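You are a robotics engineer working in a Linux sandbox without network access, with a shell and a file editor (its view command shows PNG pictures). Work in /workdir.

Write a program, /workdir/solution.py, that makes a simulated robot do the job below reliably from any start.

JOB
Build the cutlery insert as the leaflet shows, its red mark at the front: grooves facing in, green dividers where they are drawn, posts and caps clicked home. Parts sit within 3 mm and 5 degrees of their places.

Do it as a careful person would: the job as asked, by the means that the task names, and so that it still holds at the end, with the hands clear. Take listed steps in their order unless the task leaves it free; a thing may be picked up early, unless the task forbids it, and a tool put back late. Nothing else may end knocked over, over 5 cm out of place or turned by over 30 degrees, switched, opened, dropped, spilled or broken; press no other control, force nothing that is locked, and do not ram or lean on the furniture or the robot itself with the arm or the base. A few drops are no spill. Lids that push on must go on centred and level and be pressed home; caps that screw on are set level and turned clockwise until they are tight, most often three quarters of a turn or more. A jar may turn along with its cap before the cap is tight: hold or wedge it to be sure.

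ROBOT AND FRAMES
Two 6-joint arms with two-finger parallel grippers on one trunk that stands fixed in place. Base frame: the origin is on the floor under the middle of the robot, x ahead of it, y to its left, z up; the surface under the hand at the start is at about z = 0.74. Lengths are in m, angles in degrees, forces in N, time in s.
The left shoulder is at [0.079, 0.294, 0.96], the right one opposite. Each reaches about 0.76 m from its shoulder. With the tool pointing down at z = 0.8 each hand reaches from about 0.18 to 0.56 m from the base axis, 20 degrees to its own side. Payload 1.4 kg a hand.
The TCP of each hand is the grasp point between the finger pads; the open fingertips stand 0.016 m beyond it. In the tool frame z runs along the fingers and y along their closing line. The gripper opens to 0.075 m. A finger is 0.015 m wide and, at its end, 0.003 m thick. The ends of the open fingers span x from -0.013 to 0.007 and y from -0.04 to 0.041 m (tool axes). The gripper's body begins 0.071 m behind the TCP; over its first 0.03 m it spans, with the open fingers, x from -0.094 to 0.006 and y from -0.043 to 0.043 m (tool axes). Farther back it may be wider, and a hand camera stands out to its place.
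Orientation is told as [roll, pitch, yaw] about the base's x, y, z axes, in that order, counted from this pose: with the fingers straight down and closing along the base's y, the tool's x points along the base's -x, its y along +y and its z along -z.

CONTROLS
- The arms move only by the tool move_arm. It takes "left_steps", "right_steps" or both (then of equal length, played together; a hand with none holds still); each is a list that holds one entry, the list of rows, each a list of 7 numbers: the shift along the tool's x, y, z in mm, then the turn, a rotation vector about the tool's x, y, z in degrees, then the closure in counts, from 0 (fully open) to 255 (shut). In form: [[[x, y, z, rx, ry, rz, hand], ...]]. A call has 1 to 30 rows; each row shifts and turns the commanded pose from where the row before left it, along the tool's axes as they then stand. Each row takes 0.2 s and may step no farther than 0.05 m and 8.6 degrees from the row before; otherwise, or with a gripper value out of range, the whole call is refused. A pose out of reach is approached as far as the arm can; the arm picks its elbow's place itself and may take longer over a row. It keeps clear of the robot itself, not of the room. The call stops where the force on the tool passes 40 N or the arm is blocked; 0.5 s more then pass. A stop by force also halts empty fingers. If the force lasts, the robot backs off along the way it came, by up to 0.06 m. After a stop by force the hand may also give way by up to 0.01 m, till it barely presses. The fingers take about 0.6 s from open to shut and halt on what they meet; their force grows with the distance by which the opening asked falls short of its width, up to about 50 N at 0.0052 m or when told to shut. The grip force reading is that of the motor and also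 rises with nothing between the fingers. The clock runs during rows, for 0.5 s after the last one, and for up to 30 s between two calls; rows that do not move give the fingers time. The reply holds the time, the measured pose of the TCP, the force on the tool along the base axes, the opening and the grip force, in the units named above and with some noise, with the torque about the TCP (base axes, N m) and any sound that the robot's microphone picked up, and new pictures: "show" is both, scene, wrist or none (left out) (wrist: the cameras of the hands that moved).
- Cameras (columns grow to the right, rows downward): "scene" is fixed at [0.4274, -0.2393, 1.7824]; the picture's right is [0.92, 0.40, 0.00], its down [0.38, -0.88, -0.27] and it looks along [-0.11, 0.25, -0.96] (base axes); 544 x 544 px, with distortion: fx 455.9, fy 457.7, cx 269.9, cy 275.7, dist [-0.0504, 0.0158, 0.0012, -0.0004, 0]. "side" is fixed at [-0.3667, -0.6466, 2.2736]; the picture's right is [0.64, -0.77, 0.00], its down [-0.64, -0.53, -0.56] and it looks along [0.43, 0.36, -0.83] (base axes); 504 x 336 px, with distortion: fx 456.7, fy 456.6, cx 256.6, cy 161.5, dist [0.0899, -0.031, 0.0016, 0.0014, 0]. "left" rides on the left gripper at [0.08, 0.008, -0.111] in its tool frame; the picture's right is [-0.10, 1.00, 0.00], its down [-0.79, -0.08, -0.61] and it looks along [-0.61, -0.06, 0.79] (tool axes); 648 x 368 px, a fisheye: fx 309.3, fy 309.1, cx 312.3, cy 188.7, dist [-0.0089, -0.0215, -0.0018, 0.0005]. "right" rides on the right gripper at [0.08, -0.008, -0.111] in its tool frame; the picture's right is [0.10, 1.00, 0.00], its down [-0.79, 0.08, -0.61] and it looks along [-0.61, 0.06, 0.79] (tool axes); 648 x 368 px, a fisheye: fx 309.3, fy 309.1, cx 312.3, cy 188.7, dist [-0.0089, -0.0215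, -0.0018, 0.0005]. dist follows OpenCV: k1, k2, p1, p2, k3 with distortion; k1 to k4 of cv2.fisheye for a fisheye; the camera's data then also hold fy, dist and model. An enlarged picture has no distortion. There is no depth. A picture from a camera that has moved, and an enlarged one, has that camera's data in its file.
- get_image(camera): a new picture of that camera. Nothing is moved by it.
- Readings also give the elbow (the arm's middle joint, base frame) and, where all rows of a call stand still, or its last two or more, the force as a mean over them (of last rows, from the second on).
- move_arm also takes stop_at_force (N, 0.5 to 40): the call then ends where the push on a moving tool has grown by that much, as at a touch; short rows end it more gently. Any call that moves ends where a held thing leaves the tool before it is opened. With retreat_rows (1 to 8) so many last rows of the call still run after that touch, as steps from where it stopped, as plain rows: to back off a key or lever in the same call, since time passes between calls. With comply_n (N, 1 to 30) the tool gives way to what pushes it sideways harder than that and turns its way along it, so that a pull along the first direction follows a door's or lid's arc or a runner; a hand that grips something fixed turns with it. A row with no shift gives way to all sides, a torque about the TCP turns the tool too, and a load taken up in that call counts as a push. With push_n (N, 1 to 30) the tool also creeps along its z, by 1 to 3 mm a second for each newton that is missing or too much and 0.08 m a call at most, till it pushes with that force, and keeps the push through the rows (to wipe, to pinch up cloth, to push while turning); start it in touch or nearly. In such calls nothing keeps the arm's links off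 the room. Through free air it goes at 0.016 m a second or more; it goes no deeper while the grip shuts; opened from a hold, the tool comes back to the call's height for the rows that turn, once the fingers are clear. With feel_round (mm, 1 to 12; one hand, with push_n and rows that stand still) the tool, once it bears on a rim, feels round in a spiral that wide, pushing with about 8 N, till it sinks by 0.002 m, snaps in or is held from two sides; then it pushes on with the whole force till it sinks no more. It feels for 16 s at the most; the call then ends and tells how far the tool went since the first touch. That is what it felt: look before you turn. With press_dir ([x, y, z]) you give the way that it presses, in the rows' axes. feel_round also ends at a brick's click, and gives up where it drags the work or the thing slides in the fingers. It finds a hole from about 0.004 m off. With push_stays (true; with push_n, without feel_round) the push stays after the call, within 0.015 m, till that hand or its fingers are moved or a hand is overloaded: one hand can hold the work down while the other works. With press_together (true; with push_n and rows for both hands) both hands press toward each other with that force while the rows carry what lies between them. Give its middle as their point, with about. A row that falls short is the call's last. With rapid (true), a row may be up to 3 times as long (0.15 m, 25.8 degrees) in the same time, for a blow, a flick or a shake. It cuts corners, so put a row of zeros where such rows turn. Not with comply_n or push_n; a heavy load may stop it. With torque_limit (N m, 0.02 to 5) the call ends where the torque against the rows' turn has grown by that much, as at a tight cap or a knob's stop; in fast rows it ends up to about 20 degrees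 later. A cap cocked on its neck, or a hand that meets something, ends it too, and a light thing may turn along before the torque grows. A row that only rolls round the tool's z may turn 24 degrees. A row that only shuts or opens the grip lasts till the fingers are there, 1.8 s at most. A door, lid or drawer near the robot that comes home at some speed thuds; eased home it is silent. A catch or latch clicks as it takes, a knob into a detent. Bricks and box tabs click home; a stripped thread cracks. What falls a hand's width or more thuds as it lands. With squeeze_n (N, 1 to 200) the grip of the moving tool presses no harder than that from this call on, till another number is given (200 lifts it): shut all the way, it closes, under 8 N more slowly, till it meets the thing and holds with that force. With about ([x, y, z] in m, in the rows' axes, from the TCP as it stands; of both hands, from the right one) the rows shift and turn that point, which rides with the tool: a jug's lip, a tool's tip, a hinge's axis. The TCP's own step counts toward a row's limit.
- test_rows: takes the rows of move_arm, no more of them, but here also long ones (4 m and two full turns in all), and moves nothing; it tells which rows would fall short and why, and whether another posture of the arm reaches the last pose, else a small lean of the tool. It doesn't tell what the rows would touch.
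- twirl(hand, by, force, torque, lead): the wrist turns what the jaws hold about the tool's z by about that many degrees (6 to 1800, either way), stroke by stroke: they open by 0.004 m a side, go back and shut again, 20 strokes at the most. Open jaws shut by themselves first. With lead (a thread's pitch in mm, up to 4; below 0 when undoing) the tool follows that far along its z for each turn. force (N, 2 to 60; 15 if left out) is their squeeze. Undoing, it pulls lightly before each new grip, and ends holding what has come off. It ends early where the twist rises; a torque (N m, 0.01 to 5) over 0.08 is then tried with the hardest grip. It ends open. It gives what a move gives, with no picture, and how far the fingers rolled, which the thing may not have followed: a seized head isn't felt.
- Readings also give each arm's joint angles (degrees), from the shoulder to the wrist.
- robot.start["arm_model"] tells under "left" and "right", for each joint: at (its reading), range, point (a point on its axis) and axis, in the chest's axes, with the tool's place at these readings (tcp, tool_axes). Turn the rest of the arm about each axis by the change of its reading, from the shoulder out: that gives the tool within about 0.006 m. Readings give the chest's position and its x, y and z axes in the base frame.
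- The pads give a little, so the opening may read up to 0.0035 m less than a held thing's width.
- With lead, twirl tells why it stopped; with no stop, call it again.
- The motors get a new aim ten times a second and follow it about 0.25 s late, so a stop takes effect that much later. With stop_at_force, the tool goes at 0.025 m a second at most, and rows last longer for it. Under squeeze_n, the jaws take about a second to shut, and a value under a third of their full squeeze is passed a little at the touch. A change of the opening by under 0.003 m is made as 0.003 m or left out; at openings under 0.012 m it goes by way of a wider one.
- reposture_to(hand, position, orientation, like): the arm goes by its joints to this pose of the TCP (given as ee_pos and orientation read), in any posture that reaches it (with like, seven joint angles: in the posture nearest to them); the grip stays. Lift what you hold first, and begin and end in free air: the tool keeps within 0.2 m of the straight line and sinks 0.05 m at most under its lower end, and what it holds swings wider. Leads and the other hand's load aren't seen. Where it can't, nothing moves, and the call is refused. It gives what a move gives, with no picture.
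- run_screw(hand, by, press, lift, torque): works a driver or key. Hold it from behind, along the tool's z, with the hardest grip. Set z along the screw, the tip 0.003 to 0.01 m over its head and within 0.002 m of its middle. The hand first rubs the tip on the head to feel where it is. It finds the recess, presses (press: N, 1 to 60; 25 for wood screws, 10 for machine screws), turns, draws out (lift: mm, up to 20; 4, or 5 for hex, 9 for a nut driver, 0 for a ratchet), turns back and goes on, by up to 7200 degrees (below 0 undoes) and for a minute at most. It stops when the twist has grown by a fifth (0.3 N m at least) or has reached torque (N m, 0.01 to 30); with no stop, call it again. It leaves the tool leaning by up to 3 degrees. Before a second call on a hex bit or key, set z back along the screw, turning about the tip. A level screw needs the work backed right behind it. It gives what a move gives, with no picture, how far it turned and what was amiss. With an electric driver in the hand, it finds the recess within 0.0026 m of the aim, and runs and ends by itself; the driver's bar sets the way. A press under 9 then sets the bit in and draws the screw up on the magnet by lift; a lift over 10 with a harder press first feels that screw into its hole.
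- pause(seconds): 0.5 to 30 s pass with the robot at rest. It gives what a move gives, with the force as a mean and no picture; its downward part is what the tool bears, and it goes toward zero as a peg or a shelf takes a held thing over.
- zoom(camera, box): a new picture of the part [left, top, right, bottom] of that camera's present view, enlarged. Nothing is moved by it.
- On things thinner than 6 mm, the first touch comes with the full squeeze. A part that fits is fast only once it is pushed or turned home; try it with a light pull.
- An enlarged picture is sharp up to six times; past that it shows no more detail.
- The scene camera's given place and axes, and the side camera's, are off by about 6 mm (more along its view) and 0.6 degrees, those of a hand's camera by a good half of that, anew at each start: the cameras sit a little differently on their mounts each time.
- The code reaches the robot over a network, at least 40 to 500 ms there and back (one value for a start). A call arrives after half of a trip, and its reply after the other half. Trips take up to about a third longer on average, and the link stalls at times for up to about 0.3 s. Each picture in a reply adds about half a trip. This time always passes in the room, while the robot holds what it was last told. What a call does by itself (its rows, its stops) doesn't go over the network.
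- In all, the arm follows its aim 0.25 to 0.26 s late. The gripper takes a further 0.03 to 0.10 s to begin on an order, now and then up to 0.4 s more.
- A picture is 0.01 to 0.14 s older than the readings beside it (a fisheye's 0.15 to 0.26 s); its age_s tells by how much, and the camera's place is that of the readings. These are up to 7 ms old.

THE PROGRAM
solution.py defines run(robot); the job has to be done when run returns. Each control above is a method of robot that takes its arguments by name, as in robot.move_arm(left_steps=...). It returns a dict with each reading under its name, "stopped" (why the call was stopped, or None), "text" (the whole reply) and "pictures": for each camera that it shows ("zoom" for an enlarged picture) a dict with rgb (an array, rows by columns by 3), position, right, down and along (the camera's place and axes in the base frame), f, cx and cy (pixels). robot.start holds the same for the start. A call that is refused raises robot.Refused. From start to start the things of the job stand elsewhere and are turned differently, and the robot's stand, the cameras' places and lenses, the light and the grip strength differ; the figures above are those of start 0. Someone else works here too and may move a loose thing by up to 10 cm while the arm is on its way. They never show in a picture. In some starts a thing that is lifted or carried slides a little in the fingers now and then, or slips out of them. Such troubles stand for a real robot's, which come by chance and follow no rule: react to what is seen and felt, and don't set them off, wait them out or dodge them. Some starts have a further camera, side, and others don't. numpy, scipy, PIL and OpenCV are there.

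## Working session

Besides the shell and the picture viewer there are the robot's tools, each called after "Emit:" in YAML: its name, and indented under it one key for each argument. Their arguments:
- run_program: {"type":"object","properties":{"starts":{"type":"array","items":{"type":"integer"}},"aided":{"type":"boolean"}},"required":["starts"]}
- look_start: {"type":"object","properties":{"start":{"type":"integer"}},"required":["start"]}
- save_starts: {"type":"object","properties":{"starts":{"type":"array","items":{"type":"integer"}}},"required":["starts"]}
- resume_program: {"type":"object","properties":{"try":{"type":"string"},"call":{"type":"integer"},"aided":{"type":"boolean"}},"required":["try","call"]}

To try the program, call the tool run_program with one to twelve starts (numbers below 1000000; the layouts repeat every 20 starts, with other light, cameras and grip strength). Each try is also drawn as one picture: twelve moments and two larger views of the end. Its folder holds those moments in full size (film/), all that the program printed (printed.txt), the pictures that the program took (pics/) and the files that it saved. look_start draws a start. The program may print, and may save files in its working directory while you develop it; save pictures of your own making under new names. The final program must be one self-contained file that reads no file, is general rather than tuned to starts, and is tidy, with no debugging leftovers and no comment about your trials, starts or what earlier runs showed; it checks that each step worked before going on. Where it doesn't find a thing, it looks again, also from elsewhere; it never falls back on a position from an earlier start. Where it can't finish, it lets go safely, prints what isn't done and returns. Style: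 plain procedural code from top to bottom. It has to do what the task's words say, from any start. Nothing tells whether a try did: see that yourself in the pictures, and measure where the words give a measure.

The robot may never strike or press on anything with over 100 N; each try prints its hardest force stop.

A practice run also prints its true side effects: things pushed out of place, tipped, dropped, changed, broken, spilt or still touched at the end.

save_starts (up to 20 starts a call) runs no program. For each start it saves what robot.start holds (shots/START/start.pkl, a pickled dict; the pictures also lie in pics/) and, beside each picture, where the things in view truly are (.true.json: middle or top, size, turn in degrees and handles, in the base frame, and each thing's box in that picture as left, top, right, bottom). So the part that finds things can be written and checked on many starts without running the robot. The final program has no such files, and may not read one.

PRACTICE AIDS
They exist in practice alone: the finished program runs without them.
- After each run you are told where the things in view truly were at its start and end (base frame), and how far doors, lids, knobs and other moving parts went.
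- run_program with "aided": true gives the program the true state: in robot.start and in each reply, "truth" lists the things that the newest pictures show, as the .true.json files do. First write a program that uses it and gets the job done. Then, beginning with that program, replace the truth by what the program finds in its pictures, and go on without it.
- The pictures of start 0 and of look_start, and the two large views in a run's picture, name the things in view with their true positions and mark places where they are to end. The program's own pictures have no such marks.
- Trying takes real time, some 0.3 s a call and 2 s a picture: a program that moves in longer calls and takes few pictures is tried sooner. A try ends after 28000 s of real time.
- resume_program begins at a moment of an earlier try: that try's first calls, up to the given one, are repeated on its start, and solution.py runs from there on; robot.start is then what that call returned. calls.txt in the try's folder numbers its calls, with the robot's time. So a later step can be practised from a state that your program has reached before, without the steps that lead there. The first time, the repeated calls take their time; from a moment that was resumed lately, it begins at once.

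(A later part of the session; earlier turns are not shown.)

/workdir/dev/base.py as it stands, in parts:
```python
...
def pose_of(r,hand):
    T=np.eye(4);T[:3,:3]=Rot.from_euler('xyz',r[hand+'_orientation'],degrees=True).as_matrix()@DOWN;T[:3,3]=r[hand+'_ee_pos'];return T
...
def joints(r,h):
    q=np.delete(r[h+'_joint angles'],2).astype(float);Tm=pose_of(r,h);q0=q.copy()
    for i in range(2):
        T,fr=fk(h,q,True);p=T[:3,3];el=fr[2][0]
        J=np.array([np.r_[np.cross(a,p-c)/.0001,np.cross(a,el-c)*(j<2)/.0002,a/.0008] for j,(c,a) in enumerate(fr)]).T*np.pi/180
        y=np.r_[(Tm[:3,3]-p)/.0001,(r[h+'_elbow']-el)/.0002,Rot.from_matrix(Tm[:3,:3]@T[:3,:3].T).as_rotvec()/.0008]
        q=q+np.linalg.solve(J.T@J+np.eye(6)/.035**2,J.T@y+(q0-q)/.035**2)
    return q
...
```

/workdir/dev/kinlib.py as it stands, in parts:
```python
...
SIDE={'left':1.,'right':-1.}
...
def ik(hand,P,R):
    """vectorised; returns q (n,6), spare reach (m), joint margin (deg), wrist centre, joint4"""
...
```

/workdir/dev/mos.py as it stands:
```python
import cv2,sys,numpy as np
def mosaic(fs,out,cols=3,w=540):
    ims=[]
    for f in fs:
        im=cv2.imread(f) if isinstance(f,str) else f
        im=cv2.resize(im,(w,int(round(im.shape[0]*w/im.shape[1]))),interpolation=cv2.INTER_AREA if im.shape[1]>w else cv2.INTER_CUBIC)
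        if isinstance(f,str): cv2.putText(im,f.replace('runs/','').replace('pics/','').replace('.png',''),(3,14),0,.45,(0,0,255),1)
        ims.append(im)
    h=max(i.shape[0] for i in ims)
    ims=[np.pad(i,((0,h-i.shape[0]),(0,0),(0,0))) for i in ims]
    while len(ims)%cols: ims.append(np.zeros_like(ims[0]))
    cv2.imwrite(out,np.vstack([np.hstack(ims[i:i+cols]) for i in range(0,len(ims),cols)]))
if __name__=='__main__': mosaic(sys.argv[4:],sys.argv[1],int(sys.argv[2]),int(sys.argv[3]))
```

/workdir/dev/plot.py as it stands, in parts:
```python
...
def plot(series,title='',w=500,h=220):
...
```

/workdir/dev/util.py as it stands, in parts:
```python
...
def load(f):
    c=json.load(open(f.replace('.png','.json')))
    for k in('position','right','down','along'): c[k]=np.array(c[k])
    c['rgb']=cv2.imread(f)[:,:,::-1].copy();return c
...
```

```bash
cd /workdir && cat dev/vis.py dev/geo.py dev/util.py dev/m7.py
```

```text
def frame(p):
    T=np.eye(4);T[:3,:3]=np.c_[p['right'],p['down'],p['along']];T[:3,3]=p['position'];return T
def apply(T,P): return P@T[:3,:3].T+T[:3,3]
def pixel(pic,C): return C[...,:2]/C[...,2:]*pic['f']+[pic['cx'],pic['cy']]
def twist(d):
    T=np.eye(4);T[:3,:3]=Rot.from_rotvec(d[3:]).as_matrix();T[:3,3]=d[:3];return T
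def tone(pic):
    if 'tone' not in pic:
        l=np.log(pic['rgb'].astype(np.float32)+14)
        pic['tone']=cv2.GaussianBlur(np.dstack([l.mean(2),1.2*(l[...,0]-l[...,2]),1.5*(l[...,1]-(l[...,0]+l[...,2])/2)]),(0,0),.7)
    return pic['tone']
def hidden(eye,P,B,gap=.0004):
    d=P-eye;d[np.abs(d)<1e-9]=1e-9
    a=(B[:,0]+gap-eye)[None]/d[:,None];b=(B[:,1]-gap-eye)[None]/d[:,None]
    near=np.minimum(a,b).max(2);far=np.maximum(a,b).min(2)
    return ((near<far)&(near<1)&(far>0)).any(1)
def chunks(pic,M,E,B,length=14,mask=None):
    """M: model->camera. returns index of edge, fractions (n,2)"""
    C=apply(M,E);z=np.maximum(C[:,:,2].mean(1),.06)
    n=np.clip(np.round(np.linalg.norm(E[:,1]-E[:,0],axis=1)*pic['f']/z/length),1,60).astype(int)
    i=np.repeat(np.arange(len(E)),n);k=np.arange(len(i))-np.repeat(np.cumsum(n)-n,n)
    fr=np.c_[k+.1,k+.9]/n[i,None]
    S=E[i,:1]+fr[:,:,None]*(E[i,1:]-E[i,:1]);C=apply(M,S);u=pixel(pic,C);H,W=pic['rgb'].shape[:2]
    ok=(C[:,:,2]>.03).all(1)&((u>4)&(u<[W-5,H-5])).all((1,2))&(np.linalg.norm(u[:,1]-u[:,0],axis=1)>3)
    i,fr,S,u=i[ok],fr[ok],S[ok],u[ok]
    eye=np.linalg.inv(M)[:3,3]
    ok=~hidden(eye,S.reshape(-1,3),B).reshape(-1,2).any(1)
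    if mask is not None: ok&=~mask[u[...,1].astype(int),u[...,0].astype(int)].any(1)
    return i[ok],fr[ok],S[ok]
def profiles(pic,M,S,reach,step=.5):
    u=pixel(pic,apply(M,S));t=u[:,1]-u[:,0];n=t[:,::-1]*[1,-1]/np.linalg.norm(t,axis=1)[:,None]
    offs=np.arange(-reach-1,reach+1.01,step)
    pts=u[:,None,None,0]+np.linspace(0,1,7)[None,:,None,None]*t[:,None,None]+offs[None,None,:,None]*n[:,None,None]
    pts=pts.reshape(len(S),-1,2).astype(np.float32)
    v=cv2.remap(tone(pic),pts[...,0],pts[...,1],cv2.INTER_LINEAR,borderMode=cv2.BORDER_REPLICATE).reshape(len(S),7,len(offs),3).mean(1)
    k=int(round(1/step));return np.linalg.norm(v[:,2*k:]-v[:,:-2*k],axis=2),offs[k:-k],n
def jacobian(pic,M,P,n,F):
    """d(pixel.n)/d(twist of the model in frame F (given in camera frame))"""
    C=apply(M,P);g=np.c_[n,-(n*C[:,:2]).sum(1)/C[:,2]]*pic['f']/C[:,2:]
    return np.c_[g@F[:3,:3],np.cross(C-F[:3,3],g)@F[:3,:3]]
def peaks(r,offs):
    m=(r[:,1:-1]>r[:,:-2])&(r[:,1:-1]>=r[:,2:])&(r[:,1:-1]>.025)
    a,b,c=r[:,:-2],r[:,1:-1],r[:,2:]
    pos=offs[1:-1]+(offs[1]-offs[0])*.5*(a-c)/np.minimum(a-2*b+c,-1e-9)
    return np.where(m,pos,0),np.where(m,b/(b+.08),0)
def edge_maps(pic,blur):
    key=('maps',blur)
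    if key not in pic:
        if 'thin' not in pic:
            t=cv2.GaussianBlur(tone(pic),(0,0),.8);gx=cv2.Sobel(t,cv2.CV_32F,1,0)/4;gy=cv2.Sobel(t,cv2.CV_32F,0,1)/4
            xx=(gx*gx).sum(2);yy=(gy*gy).sum(2);xy=(gx*gy).sum(2);ang=.5*np.arctan2(2*xy,xx-yy);mag=np.sqrt(xx+yy)
            ed=cv2.Canny((mag*np.cos(ang)*1000).astype(np.int16),(mag*np.sin(ang)*1000).astype(np.int16),35,70,L2gradient=True)>0
            pic['thin']=[cv2.distanceTransform((~(ed&(np.abs(np.sin(ang-b*np.pi/12))<.27))).astype(np.uint8),cv2.DIST_L2,3) for b in range(12)]
        m=np.exp(-.5*(np.array(pic['thin'])/blur)**2)
        pic[key]=np.array([a-.7*cv2.blur(a,(61,61)) for a in m]);pic[key][:,[0,-1]]=0;pic[key][:,:,[0,-1]]=0
    return pic[key]
def search(pic,M,F,sig,E,B,mask=None,count=3000):
    rng=np.random.default_rng(0)
    S=chunks(pic,M,E,B,14,mask)[2];S=S[rng.permutation(len(S))[:350]]
    C=apply(M,S);u=pixel(pic,C);t=u[:,1]-u[:,0];n=t[:,::-1]*[1,-1]/np.linalg.norm(t,axis=1)[:,None]
    bins=np.round(np.arctan2(n[:,1],n[:,0])/np.pi*12).astype(int)%12
    L=apply(np.linalg.inv(F),C.mean(1)).astype(np.float32);H,W=pic['rgb'].shape[:2]
    J=jacobian(pic,M,S.mean(1),n,F);info=J.T@J/len(J);prior=np.diag(1/sig**2)
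    def score(D,blur):
        R=(F[:3,:3]@Rot.from_rotvec(D[:,3:]).as_matrix()).astype(np.float32);p=(D[:,:3]@F[:3,:3].T+F[:3,3]).astype(np.float32)
        Q=R@L.T+p[:,:,None];k=pic['f']/np.maximum(Q[:,2],.01)
        x=np.clip(Q[:,0]*k+(pic['cx']+.5),0,W-1).astype(np.int32);y=np.clip(Q[:,1]*k+(pic['cy']+.5),0,H-1).astype(np.int32)
        return edge_maps(pic,blur).ravel()[(bins*H+y)*W+x].mean(1)-.002*((D/sig)**2).sum(1)
    spread=np.sqrt(np.trace(info*np.outer(sig,sig)))
    D=rng.normal(size=(count*3,6))*sig*1.2;D[0]=0
    for blur in [b for b in(12,8,8,5,5,3,3,2,2) if b<=max(spread/1.5,3)]:
        s=score(D,blur);order=np.argsort(-s);keep=[]
        root=np.linalg.cholesky(info+1e-9*np.eye(6));X=D@root;free=np.ones(len(D),bool)
        for i in order[:600]:
            if free[i]:
                keep.append(i);free&=((X-X[i])**2).sum(1)>(blur*.5)**2
                if len(keep)==20:break
        best=D[keep];cov=np.linalg.inv(info*6/(blur*.9)**2+prior*3)
        D=np.r_[best,np.repeat(best,count//len(best),0)+rng.multivariate_normal(np.zeros(6),cov,count//len(best)*len(best))]
    s=score(D,2);i=s.argmax()
    return F@twist(D[i])@np.linalg.inv(F)@M,s[i]
def refine(pic,M,M0,F,sig,E,B,mask=None,scales=(2.5,1.5,1.,.7)):
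    for sc in scales:
        i,fr,S=chunks(pic,M,E,B,14,mask)
        r,offs,n=profiles(pic,M,S,np.ceil(3*sc)+1);pos,wt=peaks(r,offs)
        J=jacobian(pic,M,S.mean(1),n,F);D=np.linalg.inv(F)@M@np.linalg.inv(M0)@F
        d0=np.r_[D[:3,3],Rot.from_matrix(D[:3,:3]).as_rotvec()];d=np.zeros(6)
        for it in range(8):
            w=wt*np.exp(-.5*((pos-(J@d)[:,None])/sc)**2);w/=w.sum(1,keepdims=True)+.15
            W=w.sum(1);A=(J.T*W)@J+np.diag(1/sig**2)
            d=np.linalg.solve(A,J.T@(w*pos).sum(1)-d0/sig**2)
        M=F@twist(d)@np.linalg.inv(F)@M
    return M,np.linalg.inv(A),W.mean(),len(W)
def overlay(pic,M,E,B,mask=None,k=2):
    im=cv2.resize(pic['rgb'][:,:,::-1],None,fx=k,fy=k,interpolation=cv2.INTER_CUBIC)
    im=(255*(im/255.)**.7).astype(np.uint8)
    S=chunks(pic,M,E,B,14,mask)[2];u=(pixel(pic,apply(M,S))+.5)*k-.5
    for a,b in u: cv2.line(im,tuple(int(v*16) for v in a*.7+b*.3),tuple(int(v*16) for v in a*.3+b*.7),(0,0,255),1,cv2.LINE_AA,4)
    return im
# parametric kit geometry, in mm, for measuring
G=dict(pw=120.,pl=150.,pt=8.,hx=106.5,hy=136.5,hole=5.3,
  post=13.,slot=5.5,core=5.5,pz0=9.,pz1=63.,pcw=.8,pch=2.,stud=4.,studh=4.,
  wl=130.5,ws=100.5,wp=106.5,wg=32.,wh=50.,wt=5.,gt=3.,cw=.8,ch=2.5,gcw=.5,gch=2.,
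  gl=68.25,gs=53.25,glw=5.5,gld=5.,gsw=3.5,gsd=3.5,
  bx0=-140.,bx1=193.,by=375.,jw=7.,jl=36.,jh=6.,jg=.5)
G.update(pw=122.,pl=152.,pt=10.,hx=108.,hy=138.,hole=5.3,slot=5.3,core=7.2,pz0=11.,pz1=61.,pcw=.95,pch=2.2,wl=130.55,ws=100.55,wp=106.6,wg=31.95,cw=.95,ch=2.2,gcw=.6,gch=2.2,gl=69.,gs=52.,glw=5.3,gld=5.,gsw=3.3,gsd=3.2,studh=6.)
def loop(xy,z):
    p=np.c_[xy,np.full(len(xy),z)];return np.stack([p,np.roll(p,-1,0)],1)
def upright(xy,z0,z1):
    return np.stack([np.c_[xy,np.full(len(xy),z0)],np.c_[xy,np.full(len(xy),z1)]],1)
def rect(x0,x1,y0,y1): return np.array([[x0,y0],[x1,y0],[x1,y1],[x0,y1]],float)
def slab(g,half,t,grooves,gw,gd,sides,cw,ch):
    def outline(i):
        pts=[]
        for s in(-1,1):
            pts.append([s*(half-i),s*(t-i)])
            if s in sides:
                for c in sorted(grooves,reverse=s>0):
                    pts+=[[c+s*(gw+i),s*(t-i)],[c+s*(gw+i),s*(t-gd-i*0)],[c-s*(gw+i),s*(t-gd-i*0)],[c-s*(gw+i),s*(t-i)]]
            pts.append([-s*(half-i),s*(t-i)])
        return np.array(pts)
    o=outline(0);H=g['wh']
    E=np.concatenate([loop(outline(cw),H),loop(o,H-ch),upright(o,0,H-ch),loop(o,0)])
    y0=-t+gd*(-1 in sides);y1=t-gd*(1 in sides)
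    xs=[-half]+[v for c in sorted(grooves) for v in(c-gw,c+gw)]+[half]
    B=[[[-half,y0,0],[half,y1,H-ch]]]+[[[a,-t,0],[b,t,H-ch]] for a,b in zip(xs[::2],xs[1::2])]+[[[a+cw,-t+cw,0],[b-cw,t-cw,H]] for a,b in zip(xs[::2],xs[1::2])]
    return E,np.array(B,float)
def post(g):
    E=[];B=[];a=g['slot'];b=g['post'];c=g['pcw']
    for sx in(-1,1):
        for sy in(-1,1):
            o=rect(a,b,a,b)*[sx,sy];i=rect(a+c,b-c,a+c,b-c)*[sx,sy]
            E+=[loop(i,g['pz1']),loop(o,g['pz1']-g['pch']),upright(o,g['pz0'],g['pz1']-g['pch']),loop(o,g['pz0'])]
            B.append([[*o.min(0),g['pz0']],[*o.max(0),g['pz1']-g['pch']]]);B.append([[*i.min(0),g['pz0']],[*i.max(0),g['pz1']]])
    k=g['core'];E+=[loop(rect(-k,k,-k,k),g['pz1'])];B.append([[-k,-k,g['pz0']],[k,k,g['pz1']]])
    s=g['stud']*.8;B.append([[-s,-s,g['pz1']],[s,s,g['pz1']+g['studh']]])
    return np.concatenate(E),np.array(B,float)
def moved(m,x,y,yaw=0):
    E,B=m;R=rot('z',yaw);B=B@R.T+[x,y,0]
    return E@R.T+[x,y,0],np.stack([B.min(1),B.max(1)],1)
def kit(g):
    P=[]
    o=rect(-g['pw'],g['pw'],-g['pl'],g['pl']);E=[loop(o,g['pt'])]
    h=g['hole']
    for sx in(-1,1):
        for sy in(-1,1): E.append(loop(rect(-h,h,-h,h)+[sx*g['hx'],sy*g['hy']],g['pt']))
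    P.append((np.concatenate(E),np.array([[[-g['pw'],-g['pl'],0],[g['pw'],g['pl'],g['pt']]]])))
    L=slab(g,g['wl'],g['wt'],[-g['gl'],0,g['gl']],g['glw'],g['gld'],(1,),g['cw'],g['ch'])
    S=slab(g,g['ws'],g['wt'],[-g['gs'],0,g['gs']],g['gsw'],g['gsd'],(1,),g['cw'],g['ch'])
    D=slab(g,g['wp'],g['wt'],[-g['gs'],0,g['gs']],g['gsw'],g['gsd'],(1,-1),g['cw'],g['ch'])
    N=slab(g,g['wg'],g['gt'],[],0,0,(),g['gcw'],g['gch'])
    P+=[moved(L,30,y) for y in(321,362)]+[moved(S,0,y) for y in(239,280)]+[moved(D,0,y) for y in(-280,-321,-362)]
    P+=[moved(N,-110+45*i,-212,90) for i in range(5)]+[moved(post(g),-105+62*i,192) for i in range(4)]
    return np.concatenate([p[0] for p in P])/1000,np.concatenate([p[1] for p in P])/1000
import json,glob,cv2,numpy as np,pickle
from scipy.spatial.transform import Rotation as Rot
np.set_printoptions(precision=4,suppress=True,linewidth=150)
def load(f):
    c=json.load(open(f.replace('.png','.json')))
    for k in('position','right','down','along'): c[k]=np.array(c[k])
    c['rgb']=cv2.imread(f)[:,:,::-1].copy();return c
KIT={0:(.39,0),13:(.39,0),17:(.39,.05),14:(.49,.05),19:(.49,.05),11:(.54,0),16:(.54,0),8:(.54,.05),10:(.54,.05)}
for i in(1,3,4,6):KIT[i]=(.44,0)
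for i in(2,5,7,9,12,15,18):KIT[i]=(.44,.05)
def kit_of(f):
    s=int(f.split('start')[1].split('/')[0].split('_')[0]);return np.array(KIT[s%20]+(.752,))
exec(open('dev/m6.py').read().split('for d in sys')[0])
def design(h,q,sg):
    T,fr=fk(h,q,True);g=grav(h,q);p=T[:3,3];cols={}
    tw=lambda c,a:np.r_[np.cross(a,p-c)*1000,a*57.3]*np.radians(1)
    cols['off']=[tw(*f)*1.5 for f in fr]
    cols['mount']=[np.r_[a*4,0,0,0] for a in T[:3,:3].T]+[tw(apply(T,np.array([.08,0,-.111])),a)*.4 for a in T[:3,:3].T]
    cols['comp']=[tw(*fr[j])*g[j]*k for j,k in((1,.15),(2,.15),(3,.7),(4,1.5))]
    cols['lash']=[tw(*fr[j])*(np.sign(g[j]) if abs(g[j])>.1 else -sg[j])*.15 for j in(0,3,4,5)]
    cols['base']=[np.r_[a*10,0,0,0] for a in np.eye(3)]+[tw(fr[0][0],a)*.5 for a in np.eye(3)[:2]]
    cols['link']=[np.r_[(fr[j+1][0]-fr[j][0])*10,0,0,0] for j in(1,2,3)]+[tw(fr[j][0],np.cross(fr[j][1],b))*.3 for j in(1,2,3) for b in([0,0,1],np.cross(fr[j][1],[0,0,1]))]
    cols['gain']=[tw(*fr[j])*(q[j]-[0,45,60,70,90,0][j])*.01 for j in range(6)]
    cols['sin']=[tw(*fr[j])*f(np.radians(q[j])*k)*.5 for j in range(6) for f in(np.sin,np.cos) for k in(1,2)]
    return cols
for d in sys.argv[1:]:
  R=pickle.load(open(d+'/reg.pkl','rb'))
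  for h in SIDE:
    O=[o for o in R if o['hand']==h and o['tag'].startswith('big')];Y=[];C=[]
    for o in O:
        Tr=pose_of(o['last'],h);q=ik(h,Tr[:3,3],Tr[:3,:3])[0][0];Tc=o['last']['cmd'][h];qc=ik(h,Tc[:3,3],Tc[:3,:3])[0][0]
        Tt=o['true']@np.linalg.inv(o['read'])@Tr
        Y.append(np.r_[(Tt-Tr)[:3,3]*1000,Rot.from_matrix(Tt[:3,:3]@Tr[:3,:3].T).as_rotvec(degrees=True)]);C.append(design(h,q,np.sign(qc-q)))
    Y=np.array(Y);print(d,h,'raw',Y.mean(0),Y.std(0))
    b=['off','mount','comp','lash']
    for use in(b,b+['base'],b+['base','link'],b+['base','gain'],b+['base','sin'],b+['base','link','gain','sin']):
        A=np.array([np.array(sum((c[k] for k in use),[])).T for c in C]);w=1/np.array([.5,.5,.5,.1,.1,.1]);e=[]
        for i in range(len(A)):
            m=np.arange(len(A))!=i;a=(A[m]*w[:,None]).reshape(-1,A.shape[2]);p=np.linalg.solve(a.T@a+np.eye(a.shape[1]),a.T@(Y[m]*w).ravel());e.append(Y[i]-A[i]@p)
        print('  ',use[4:],np.std(e,0))
```

View /workdir/start0/pics/000_scene.png

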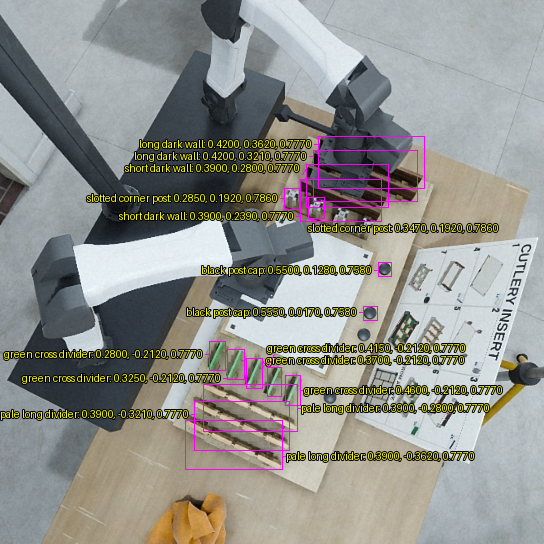

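```bash
cd /workdir && ls runs/002_start8 runs/002_start8/pics runs/003_start0/pics runs/004_start19/pics | head -150; cat dev/e5.py; cat dev/m9.py; cat dev/r1.py; cat dev/plot.py
```

```text
runs/002_start8:
calls.txt
film
film.png
pics
printed.txt
solution.py

runs/002_start8/pics:
000_left.json
000_left.png
000_right.json
000_right.png
000_scene.json
000_scene.png
000_side.json
000_side.png
001_zoom.json
001_zoom.png
002_zoom.json
002_zoom.png
003_zoom.json
003_zoom.png
004_zoom.json
004_zoom.png
005_zoom.json
005_zoom.png
006_zoom.json
006_zoom.png
007_zoom.json
007_zoom.png
008_zoom.json
008_zoom.png
009_zoom.json
009_zoom.png
010_zoom.json
010_zoom.png
011_zoom.json
011_zoom.png
012_zoom.json
012_zoom.png
013_zoom.json
013_zoom.png
014_zoom.json
014_zoom.png
015_zoom.json
015_zoom.png

runs/003_start0/pics:
000_left.json
000_left.png
000_right.json
000_right.png
000_scene.json
000_scene.png
000_side.json
000_side.png
002_scene.json
002_scene.png
003_zoom.json
003_zoom.png
004_zoom.json
004_zoom.png
005_zoom.json
005_zoom.png
006_zoom.json
006_zoom.png
007_zoom.json
007_zoom.png
008_zoom.json
008_zoom.png
009_zoom.json
009_zoom.png
010_zoom.json
010_zoom.png
011_zoom.json
011_zoom.png
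013_zoom.json
013_zoom.png
014_zoom.json
014_zoom.png
015_zoom.json
015_zoom.png
016_zoom.json
016_zoom.png
017_zoom.json
017_zoom.png

runs/004_start19/pics:
000_left.json
000_left.png
000_right.json
000_right.png
000_scene.json
000_scene.png
000_side.json
000_side.png
004_zoom.json
004_zoom.png
005_zoom.json
005_zoom.png
007_zoom.json
007_zoom.png
008_zoom.json
008_zoom.png
011_zoom.json
011_zoom.png
012_zoom.json
012_zoom.png
014_zoom.json
014_zoom.png
015_left.json
015_left.png
018_left.json
018_left.png
019_zoom.json
019_zoom.png
020_zoom.json
020_zoom.png
021_zoom.json
021_zoom.png
022_zoom.json
022_zoom.png
024_left.json
024_left.png
025_zoom.json
025_zoom.png
026_left.json
026_left.png
027_zoom.json
027_zoom.png
028_right.json
028_right.png
030_zoom.json
030_zoom.png
031_zoom.json
031_zoom.png
def run(robot):
    begin(robot)
    q0=np.array([15,40,55,70,90,10.])
    for q0 in(np.array([-10,35,70,70,90,10.]),np.array([-10,65,35,55,80,60.])):
        goq(robot,{'left':fk('left',q0),'right':fk('right',q0)},'big')
        off=np.zeros(6);st=np.array([.05,.12,.12,.12,.1,.1])
        for sg,n in((1,22),(-1,34),(1,24)):
            for i in range(n):
                off+=sg*st
                call(robot,'move_arm','ramp',**{h+'_steps':[rowsq(h,[q0+off])] for h in SIDE})
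    dump()
import sys;sys.path.insert(0,'dev')
from util import *
from plot import *
from mos import mosaic
for f in('kinlib','base'):exec(open(f'dev/{f}.py').read())
L=[e for e in pickle.load(open(sys.argv[1]+'/log.pkl','rb')) if e['tag']=='ramp'];ims=[]
for j in range(6):
  for part in(L[:80],L[80:]):
    S=[]
    for h in SIDE:
        q=np.array([joints(e,h) for e in part]);qc=np.array([ik(h,e['cmd'][h][:3,3],e['cmd'][h][:3,:3])[0][0] for e in part]);S.append((qc[:,j]-qc[0,j],q[:,j]-qc[0,j]))
    ims.append(plot(S,f'J{j+1} q vs cmd',400,260))
mosaic(ims,'v/a.png',4,400)
import sys;sys.path.insert(0,'dev')
from util import *
for f in('kinlib',):exec(open(f'dev/{f}.py').read())
np.set_printoptions(precision=3,suppress=True,linewidth=170)
def grid(*a): return [g.ravel() for g in np.meshgrid(*a,indexing='ij')]
def best(K,c,yaws,S,Tau,al=0,zs=(.05,.102),hands=('left','right')):
    out=[]
    for h in hands:
        for yaw in yaws:
            s,tau=grid(S,Tau)
            Ra=rot('y',-al)
            R=Ra@rot('z',yaw)@rot('y',-tau)@DOWN
            sp=np.full(len(s),9.)
            for z in zs:
                P=K+[c[0],c[1],z-.04]+(Ra@(s[:,None]*rot('z',yaw)[:,0]+[0,0,.04]).T).T
                q,a,m,W=ik(h,P,R);sp=np.minimum(sp,np.where(m>3,a,-9))
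            i=sp.argmax();out.append((round(sp[i]*1000),h,yaw,round(s[i],3),int(tau[i])))
    return max(out)
for x0 in(.39,.44,.49,.54):
  for y0 in(0,.05):
    K=np.array([x0,y0,.752]);print(x0,y0)
    Tau=np.arange(-25,36,5.)
    print('  farwall centre',best(K,(.108,0),(90,-90),[0.],Tau),'|s|<.05',best(K,(.108,0),(90,-90),[-.05,0,.05],Tau),'|s|<.1',best(K,(.108,0),(90,-90),[-.1,0,.1],Tau))
    print('   tilted',[(al,best(K,(.108,0),(90,-90),[-.1,0,.1],Tau,al,(.1,))) for al in(10,15,20)])
    print('  green far lanes',[best(K,(.052,y),(90,-90),[-.015,0,.015],Tau) for y in(.1035,-.0345)],'mid',best(K,(0,.0345),(90,-90),[-.015,0,.015],Tau))
    print('  green rack',[best(K,(x,-.212),(90,-90),[-.015,0,.015],Tau,zs=(.04,.07)) for x in(.025,.07)])
    print('  far posts',[best(K,(.108,y),(0,),[0.],Tau,zs=(.05,.075)) for y in(.138,-.138)])
import cv2,numpy as np
COL=[(255,0,0),(0,0,255),(0,150,0),(200,0,200),(0,160,200),(0,0,0)]
def plot(series,title='',w=500,h=220):
    im=np.full((h,w,3),255,np.uint8)
    series=[s if isinstance(s,tuple) else (np.arange(len(s)),s) for s in series]
    X=np.concatenate([s[0] for s in series]);Y=np.concatenate([s[1] for s in series])
    x0,x1,y0,y1=X.min(),X.max()+1e-9,Y.min(),Y.max()+1e-9
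    f=lambda x,y:(int(45+(x-x0)/(x1-x0)*(w-55)),int(h-18-(y-y0)/(y1-y0)*(h-36)))
    for y in np.linspace(y0,y1,5): cv2.line(im,f(x0,y),f(x1,y),(225,225,225));cv2.putText(im,'%.2f'%y,(0,f(x0,y)[1]+4),0,.38,(0,0,0))
    for x in np.linspace(x0,x1,5): cv2.putText(im,'%.1f'%x,(f(x,y0)[0]-14,h-3),0,.38,(0,0,0))
    for (x,y),c in zip(series,COL):
        p=[f(a,b) for a,b in zip(x,y)]
        for a,b in zip(p,p[1:]): cv2.line(im,a,b,c,1,cv2.LINE_AA)
        for a in p: cv2.circle(im,a,1,c,-1)
    cv2.putText(im,title,(50,12),0,.45,(0,0,0));return im
```

```bash
cd /workdir && python3 dev/mos.py v/a.png 3 600 runs/002_start8/pics/00[1-6]_zoom.png && python3 dev/mos.py v/b.png 4 450 runs/004_start19/pics/0{04,05,07,08,11,12,14,19,20,21,22,25}_zoom.png; cat runs/006_start3/calls.txt | head -12; python3 - <<'E'
import pickle
L=pickle.load(open('runs/006_start3/log.pkl','rb'))
print(L[5]['text'])
print({k:v for k,v in L[5].items() if k not in('text',)})
E
```

```text
1 2.2 s move_arm
2 3.1 s move_arm
3 3.9 s move_arm
4 4.8 s move_arm
5 5.7 s move_arm
6 6.5 s move_arm
7 7.4 s move_arm
8 8.3 s move_arm
9 9.2 s move_arm
10 10.0 s move_arm
11 10.8 s move_arm
12 11.7 s move_arm
time_s: 6.5
left_ee_pos: [0.4529, 0.359, 0.9256]
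left_orientation: [-0.6, -3.8, 20.2]
left_contact_force: [-1.4, 0.5, 1.1]
left_moment: [-0.05, 0.04, -0.03]
left_grip_width: 0.0749
left_finger_force: 0.1
left_joint angles: [-9.6, 35.2, 0.0, 70.3, 70.7, 90.1, 10.6]
left_elbow: [0.2299, 0.3291, 1.176]
right_ee_pos: [0.4529, -0.3615, 0.9267]
right_orientation: [0.1, -4.0, -20.2]
right_contact_force: [-2.4, 0.1, -0.3]
right_moment: [0.04, -0.03, 0.01]
right_grip_width: 0.0749
right_finger_force: 0.0
right_joint angles: [-9.8, 35.2, 0.0, 69.9, 70.9, 90.6, 10.4]
right_elbow: [0.2301, -0.3289, 1.1762]
left joints allow a turn about the tool's z of: [130.0, -110.0]
right joints allow a turn about the tool's z of: [110.0, -130.0]
chest position: [-0.0, -0.0001, 0.96]
chest axes: [[1.0, 0.0, 0.0], [0.0, 1.0, 0.0], [0.0, 0.0, 1.0]]
{'stopped': None, 'time_s': 6.5, 'left_ee_pos': [0.4529, 0.359, 0.9256], 'left_orientation': [-0.6, -3.8, 20.2], 'left_contact_force': [-1.4, 0.5, 1.1], 'left_moment': [-0.05, 0.04, -0.03], 'left_grip_width': 0.0749, 'left_finger_force': 0.1, 'left_joint angles': [-9.6, 35.2, 0.0, 70.3, 70.7, 90.1, 10.6], 'left_elbow': [0.2299, 0.3291, 1.176], 'right_ee_pos': [0.4529, -0.3615, 0.9267], 'right_orientation': [0.1, -4.0, -20.2], 'right_contact_force': [-2.4, 0.1, -0.3], 'right_moment': [0.04, -0.03, 0.01], 'right_grip_width': 0.0749, 'right_finger_force': 0.0, 'right_joint angles': [-9.8, 35.2, 0.0, 69.9, 70.9, 90.6, 10.4], 'right_elbow': [0.2301, -0.3289, 1.1762], "left joints allow a turn about the tool's z of": [130.0, -110.0], "right joints allow a turn about the tool's z of": [110.0, -130.0], 'chest position': [-0.0, -0.0001, 0.96], 'chest axes': [[1.0, 0.0, 0.0], [0.0, 1.0, 0.0], [0.0, 0.0, 1.0]], 'pics': {}, 'call': 'move_arm', 'args': {'left_steps': [[[1.1860866094504097, 0.07678504346012027, 1.134098590476973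, -0.16066477303025964, 0.33602947373572156, -0.04726067128673463, 0]]], 'right_steps': [[[1.1860866094504097, -0.07678504346012027, 1.134098590476973, 0.16066477303025964, 0.33602947373572156, 0.04726067128673463, 0]]]}, 'tag': 'ramp', 'cmd': {'left': array([[-0.93659404, -0.34630273,  0.05353529,  0.45130712],
       [-0.34583555,  0.93812144,  0.01805347,  0.36057579],
       [-0.05647457, -0.00160563, -0.99840275,  0.92151953],
       [ 0.        ,  0.        ,  0.        ,  1.        ]]), 'right': array([[-0.93659404,  0.34630273,  0.05353529,  0.45130712],
       [ 0.34583555,  0.93812144, -0.01805347, -0.36057579],
       [-0.05647457,  0.00160563, -0.99840275,  0.92151953],
       [ 0.        ,  0.        ,  0.        ,  1.        ]])}, 'n': 6}
```

View /workdir/v/a.png

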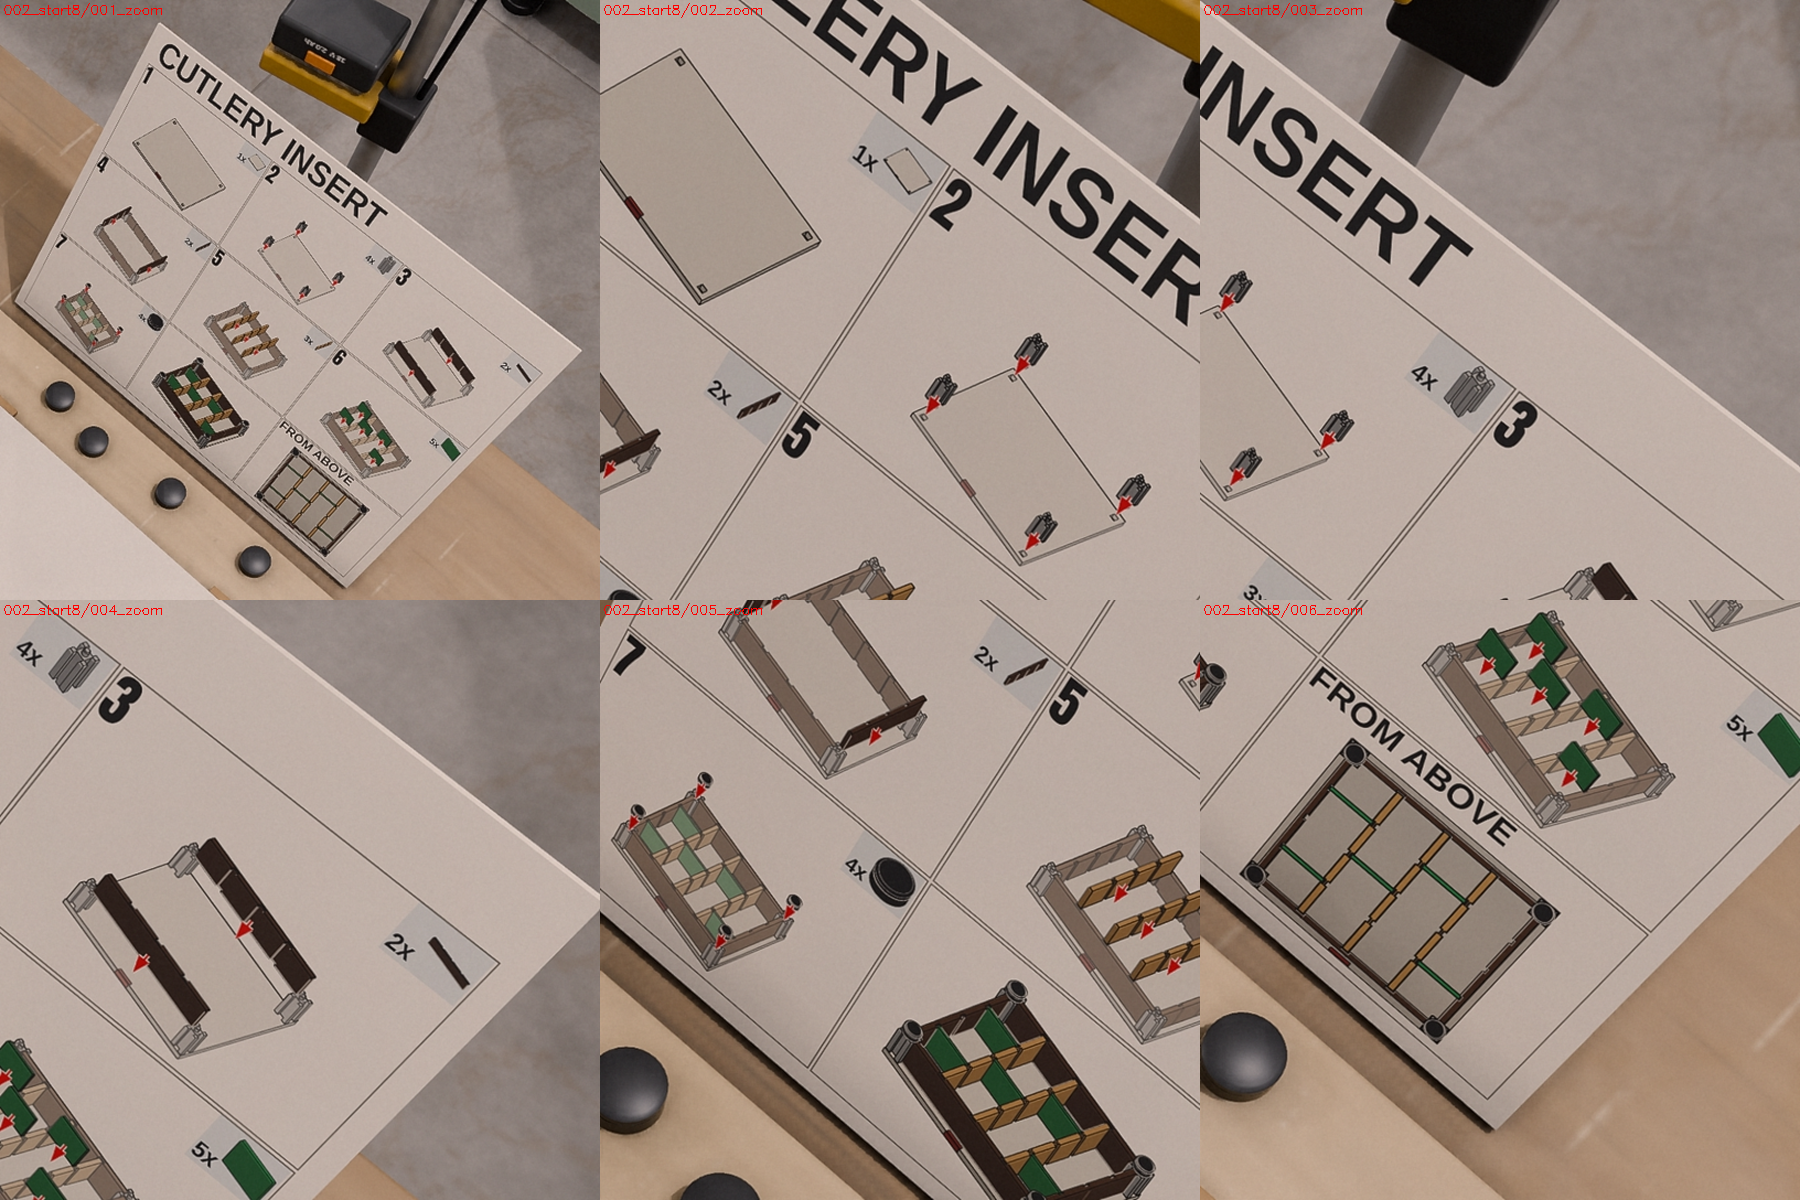

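View /workdir/v/b.png

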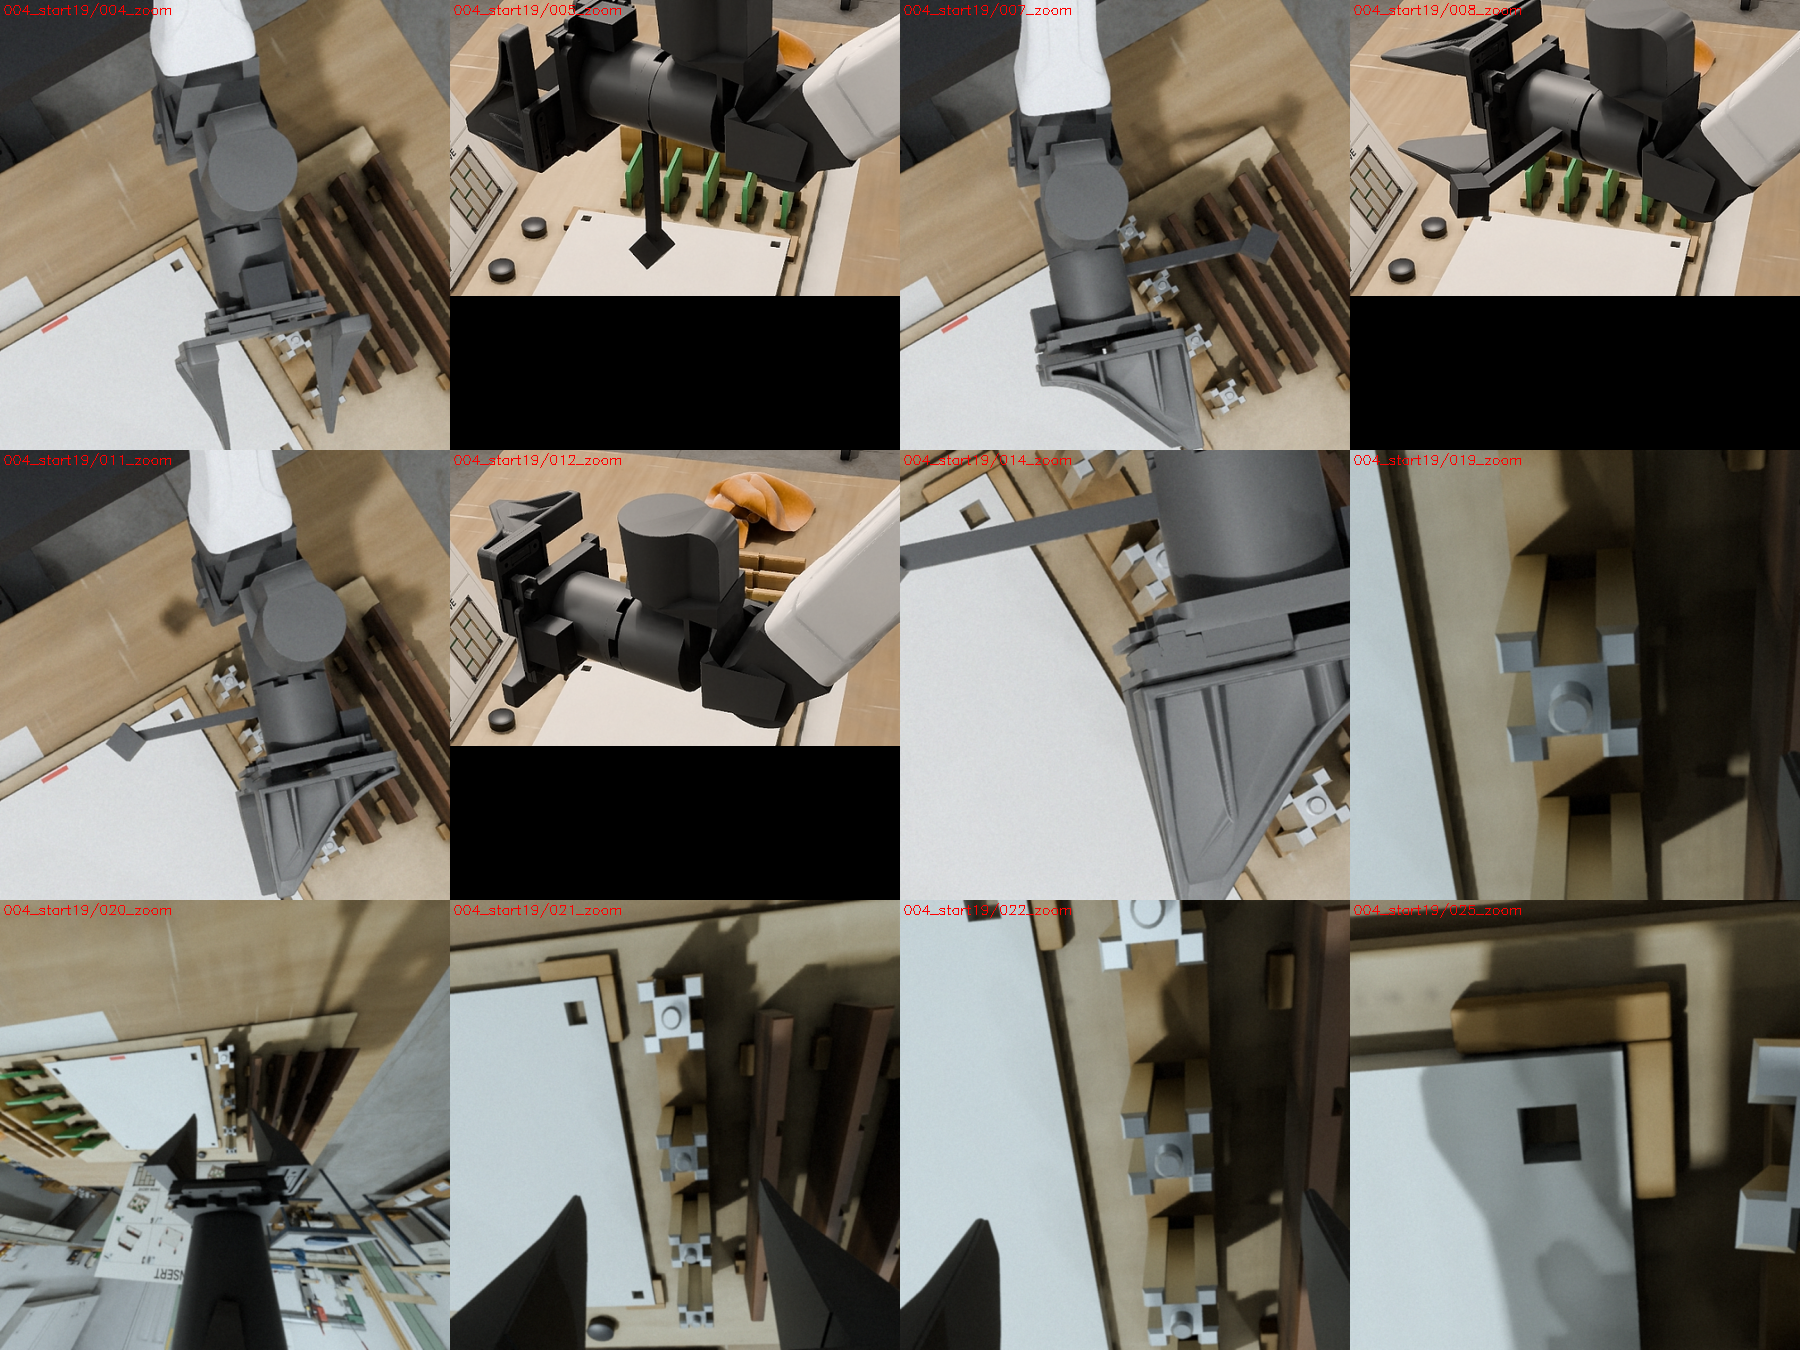

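```bash
cd /workdir && cat > dev/m10.py <<'E'
import sys;sys.path.insert(0,'dev')
from util import *
from plot import *
from mos import mosaic
for f in('kinlib','base'):exec(open(f'dev/{f}.py').read())
L=[e for e in pickle.load(open(sys.argv[1]+'/log.pkl','rb')) if e['tag']=='ramp'];ims=[]
for part in(L[:80],L[80:]):
  for h in SIDE:
    T=np.array([pose_of(e,h) for e in part]);C=np.array([e['cmd'][h] for e in part])
    d=(T-C)[:,:3,3]*1000
    rv=Rot.from_matrix(T[:,:3,:3]@C[:,:3,:3].transpose(0,2,1)).as_rotvec(degrees=True)
    q=np.array([joints(e,h) for e in part]);qc=np.array([ik(h,c[:3,3],c[:3,:3])[0][0] for c in C])
    ims.append(plot(list(d.T),h+' read-cmd xyz',450,300));ims.append(plot(list(rv.T),h+' rot',450,300));ims.append(plot(list((q-qc).T),h+' q-qc',450,300));ims.append(plot(list((q-q[0]).T),h+' q',450,300))
mosaic(ims,'v/a.png',4,450)
E
python3 dev/m10.py runs/006_start3
```

```text
(no output)
```

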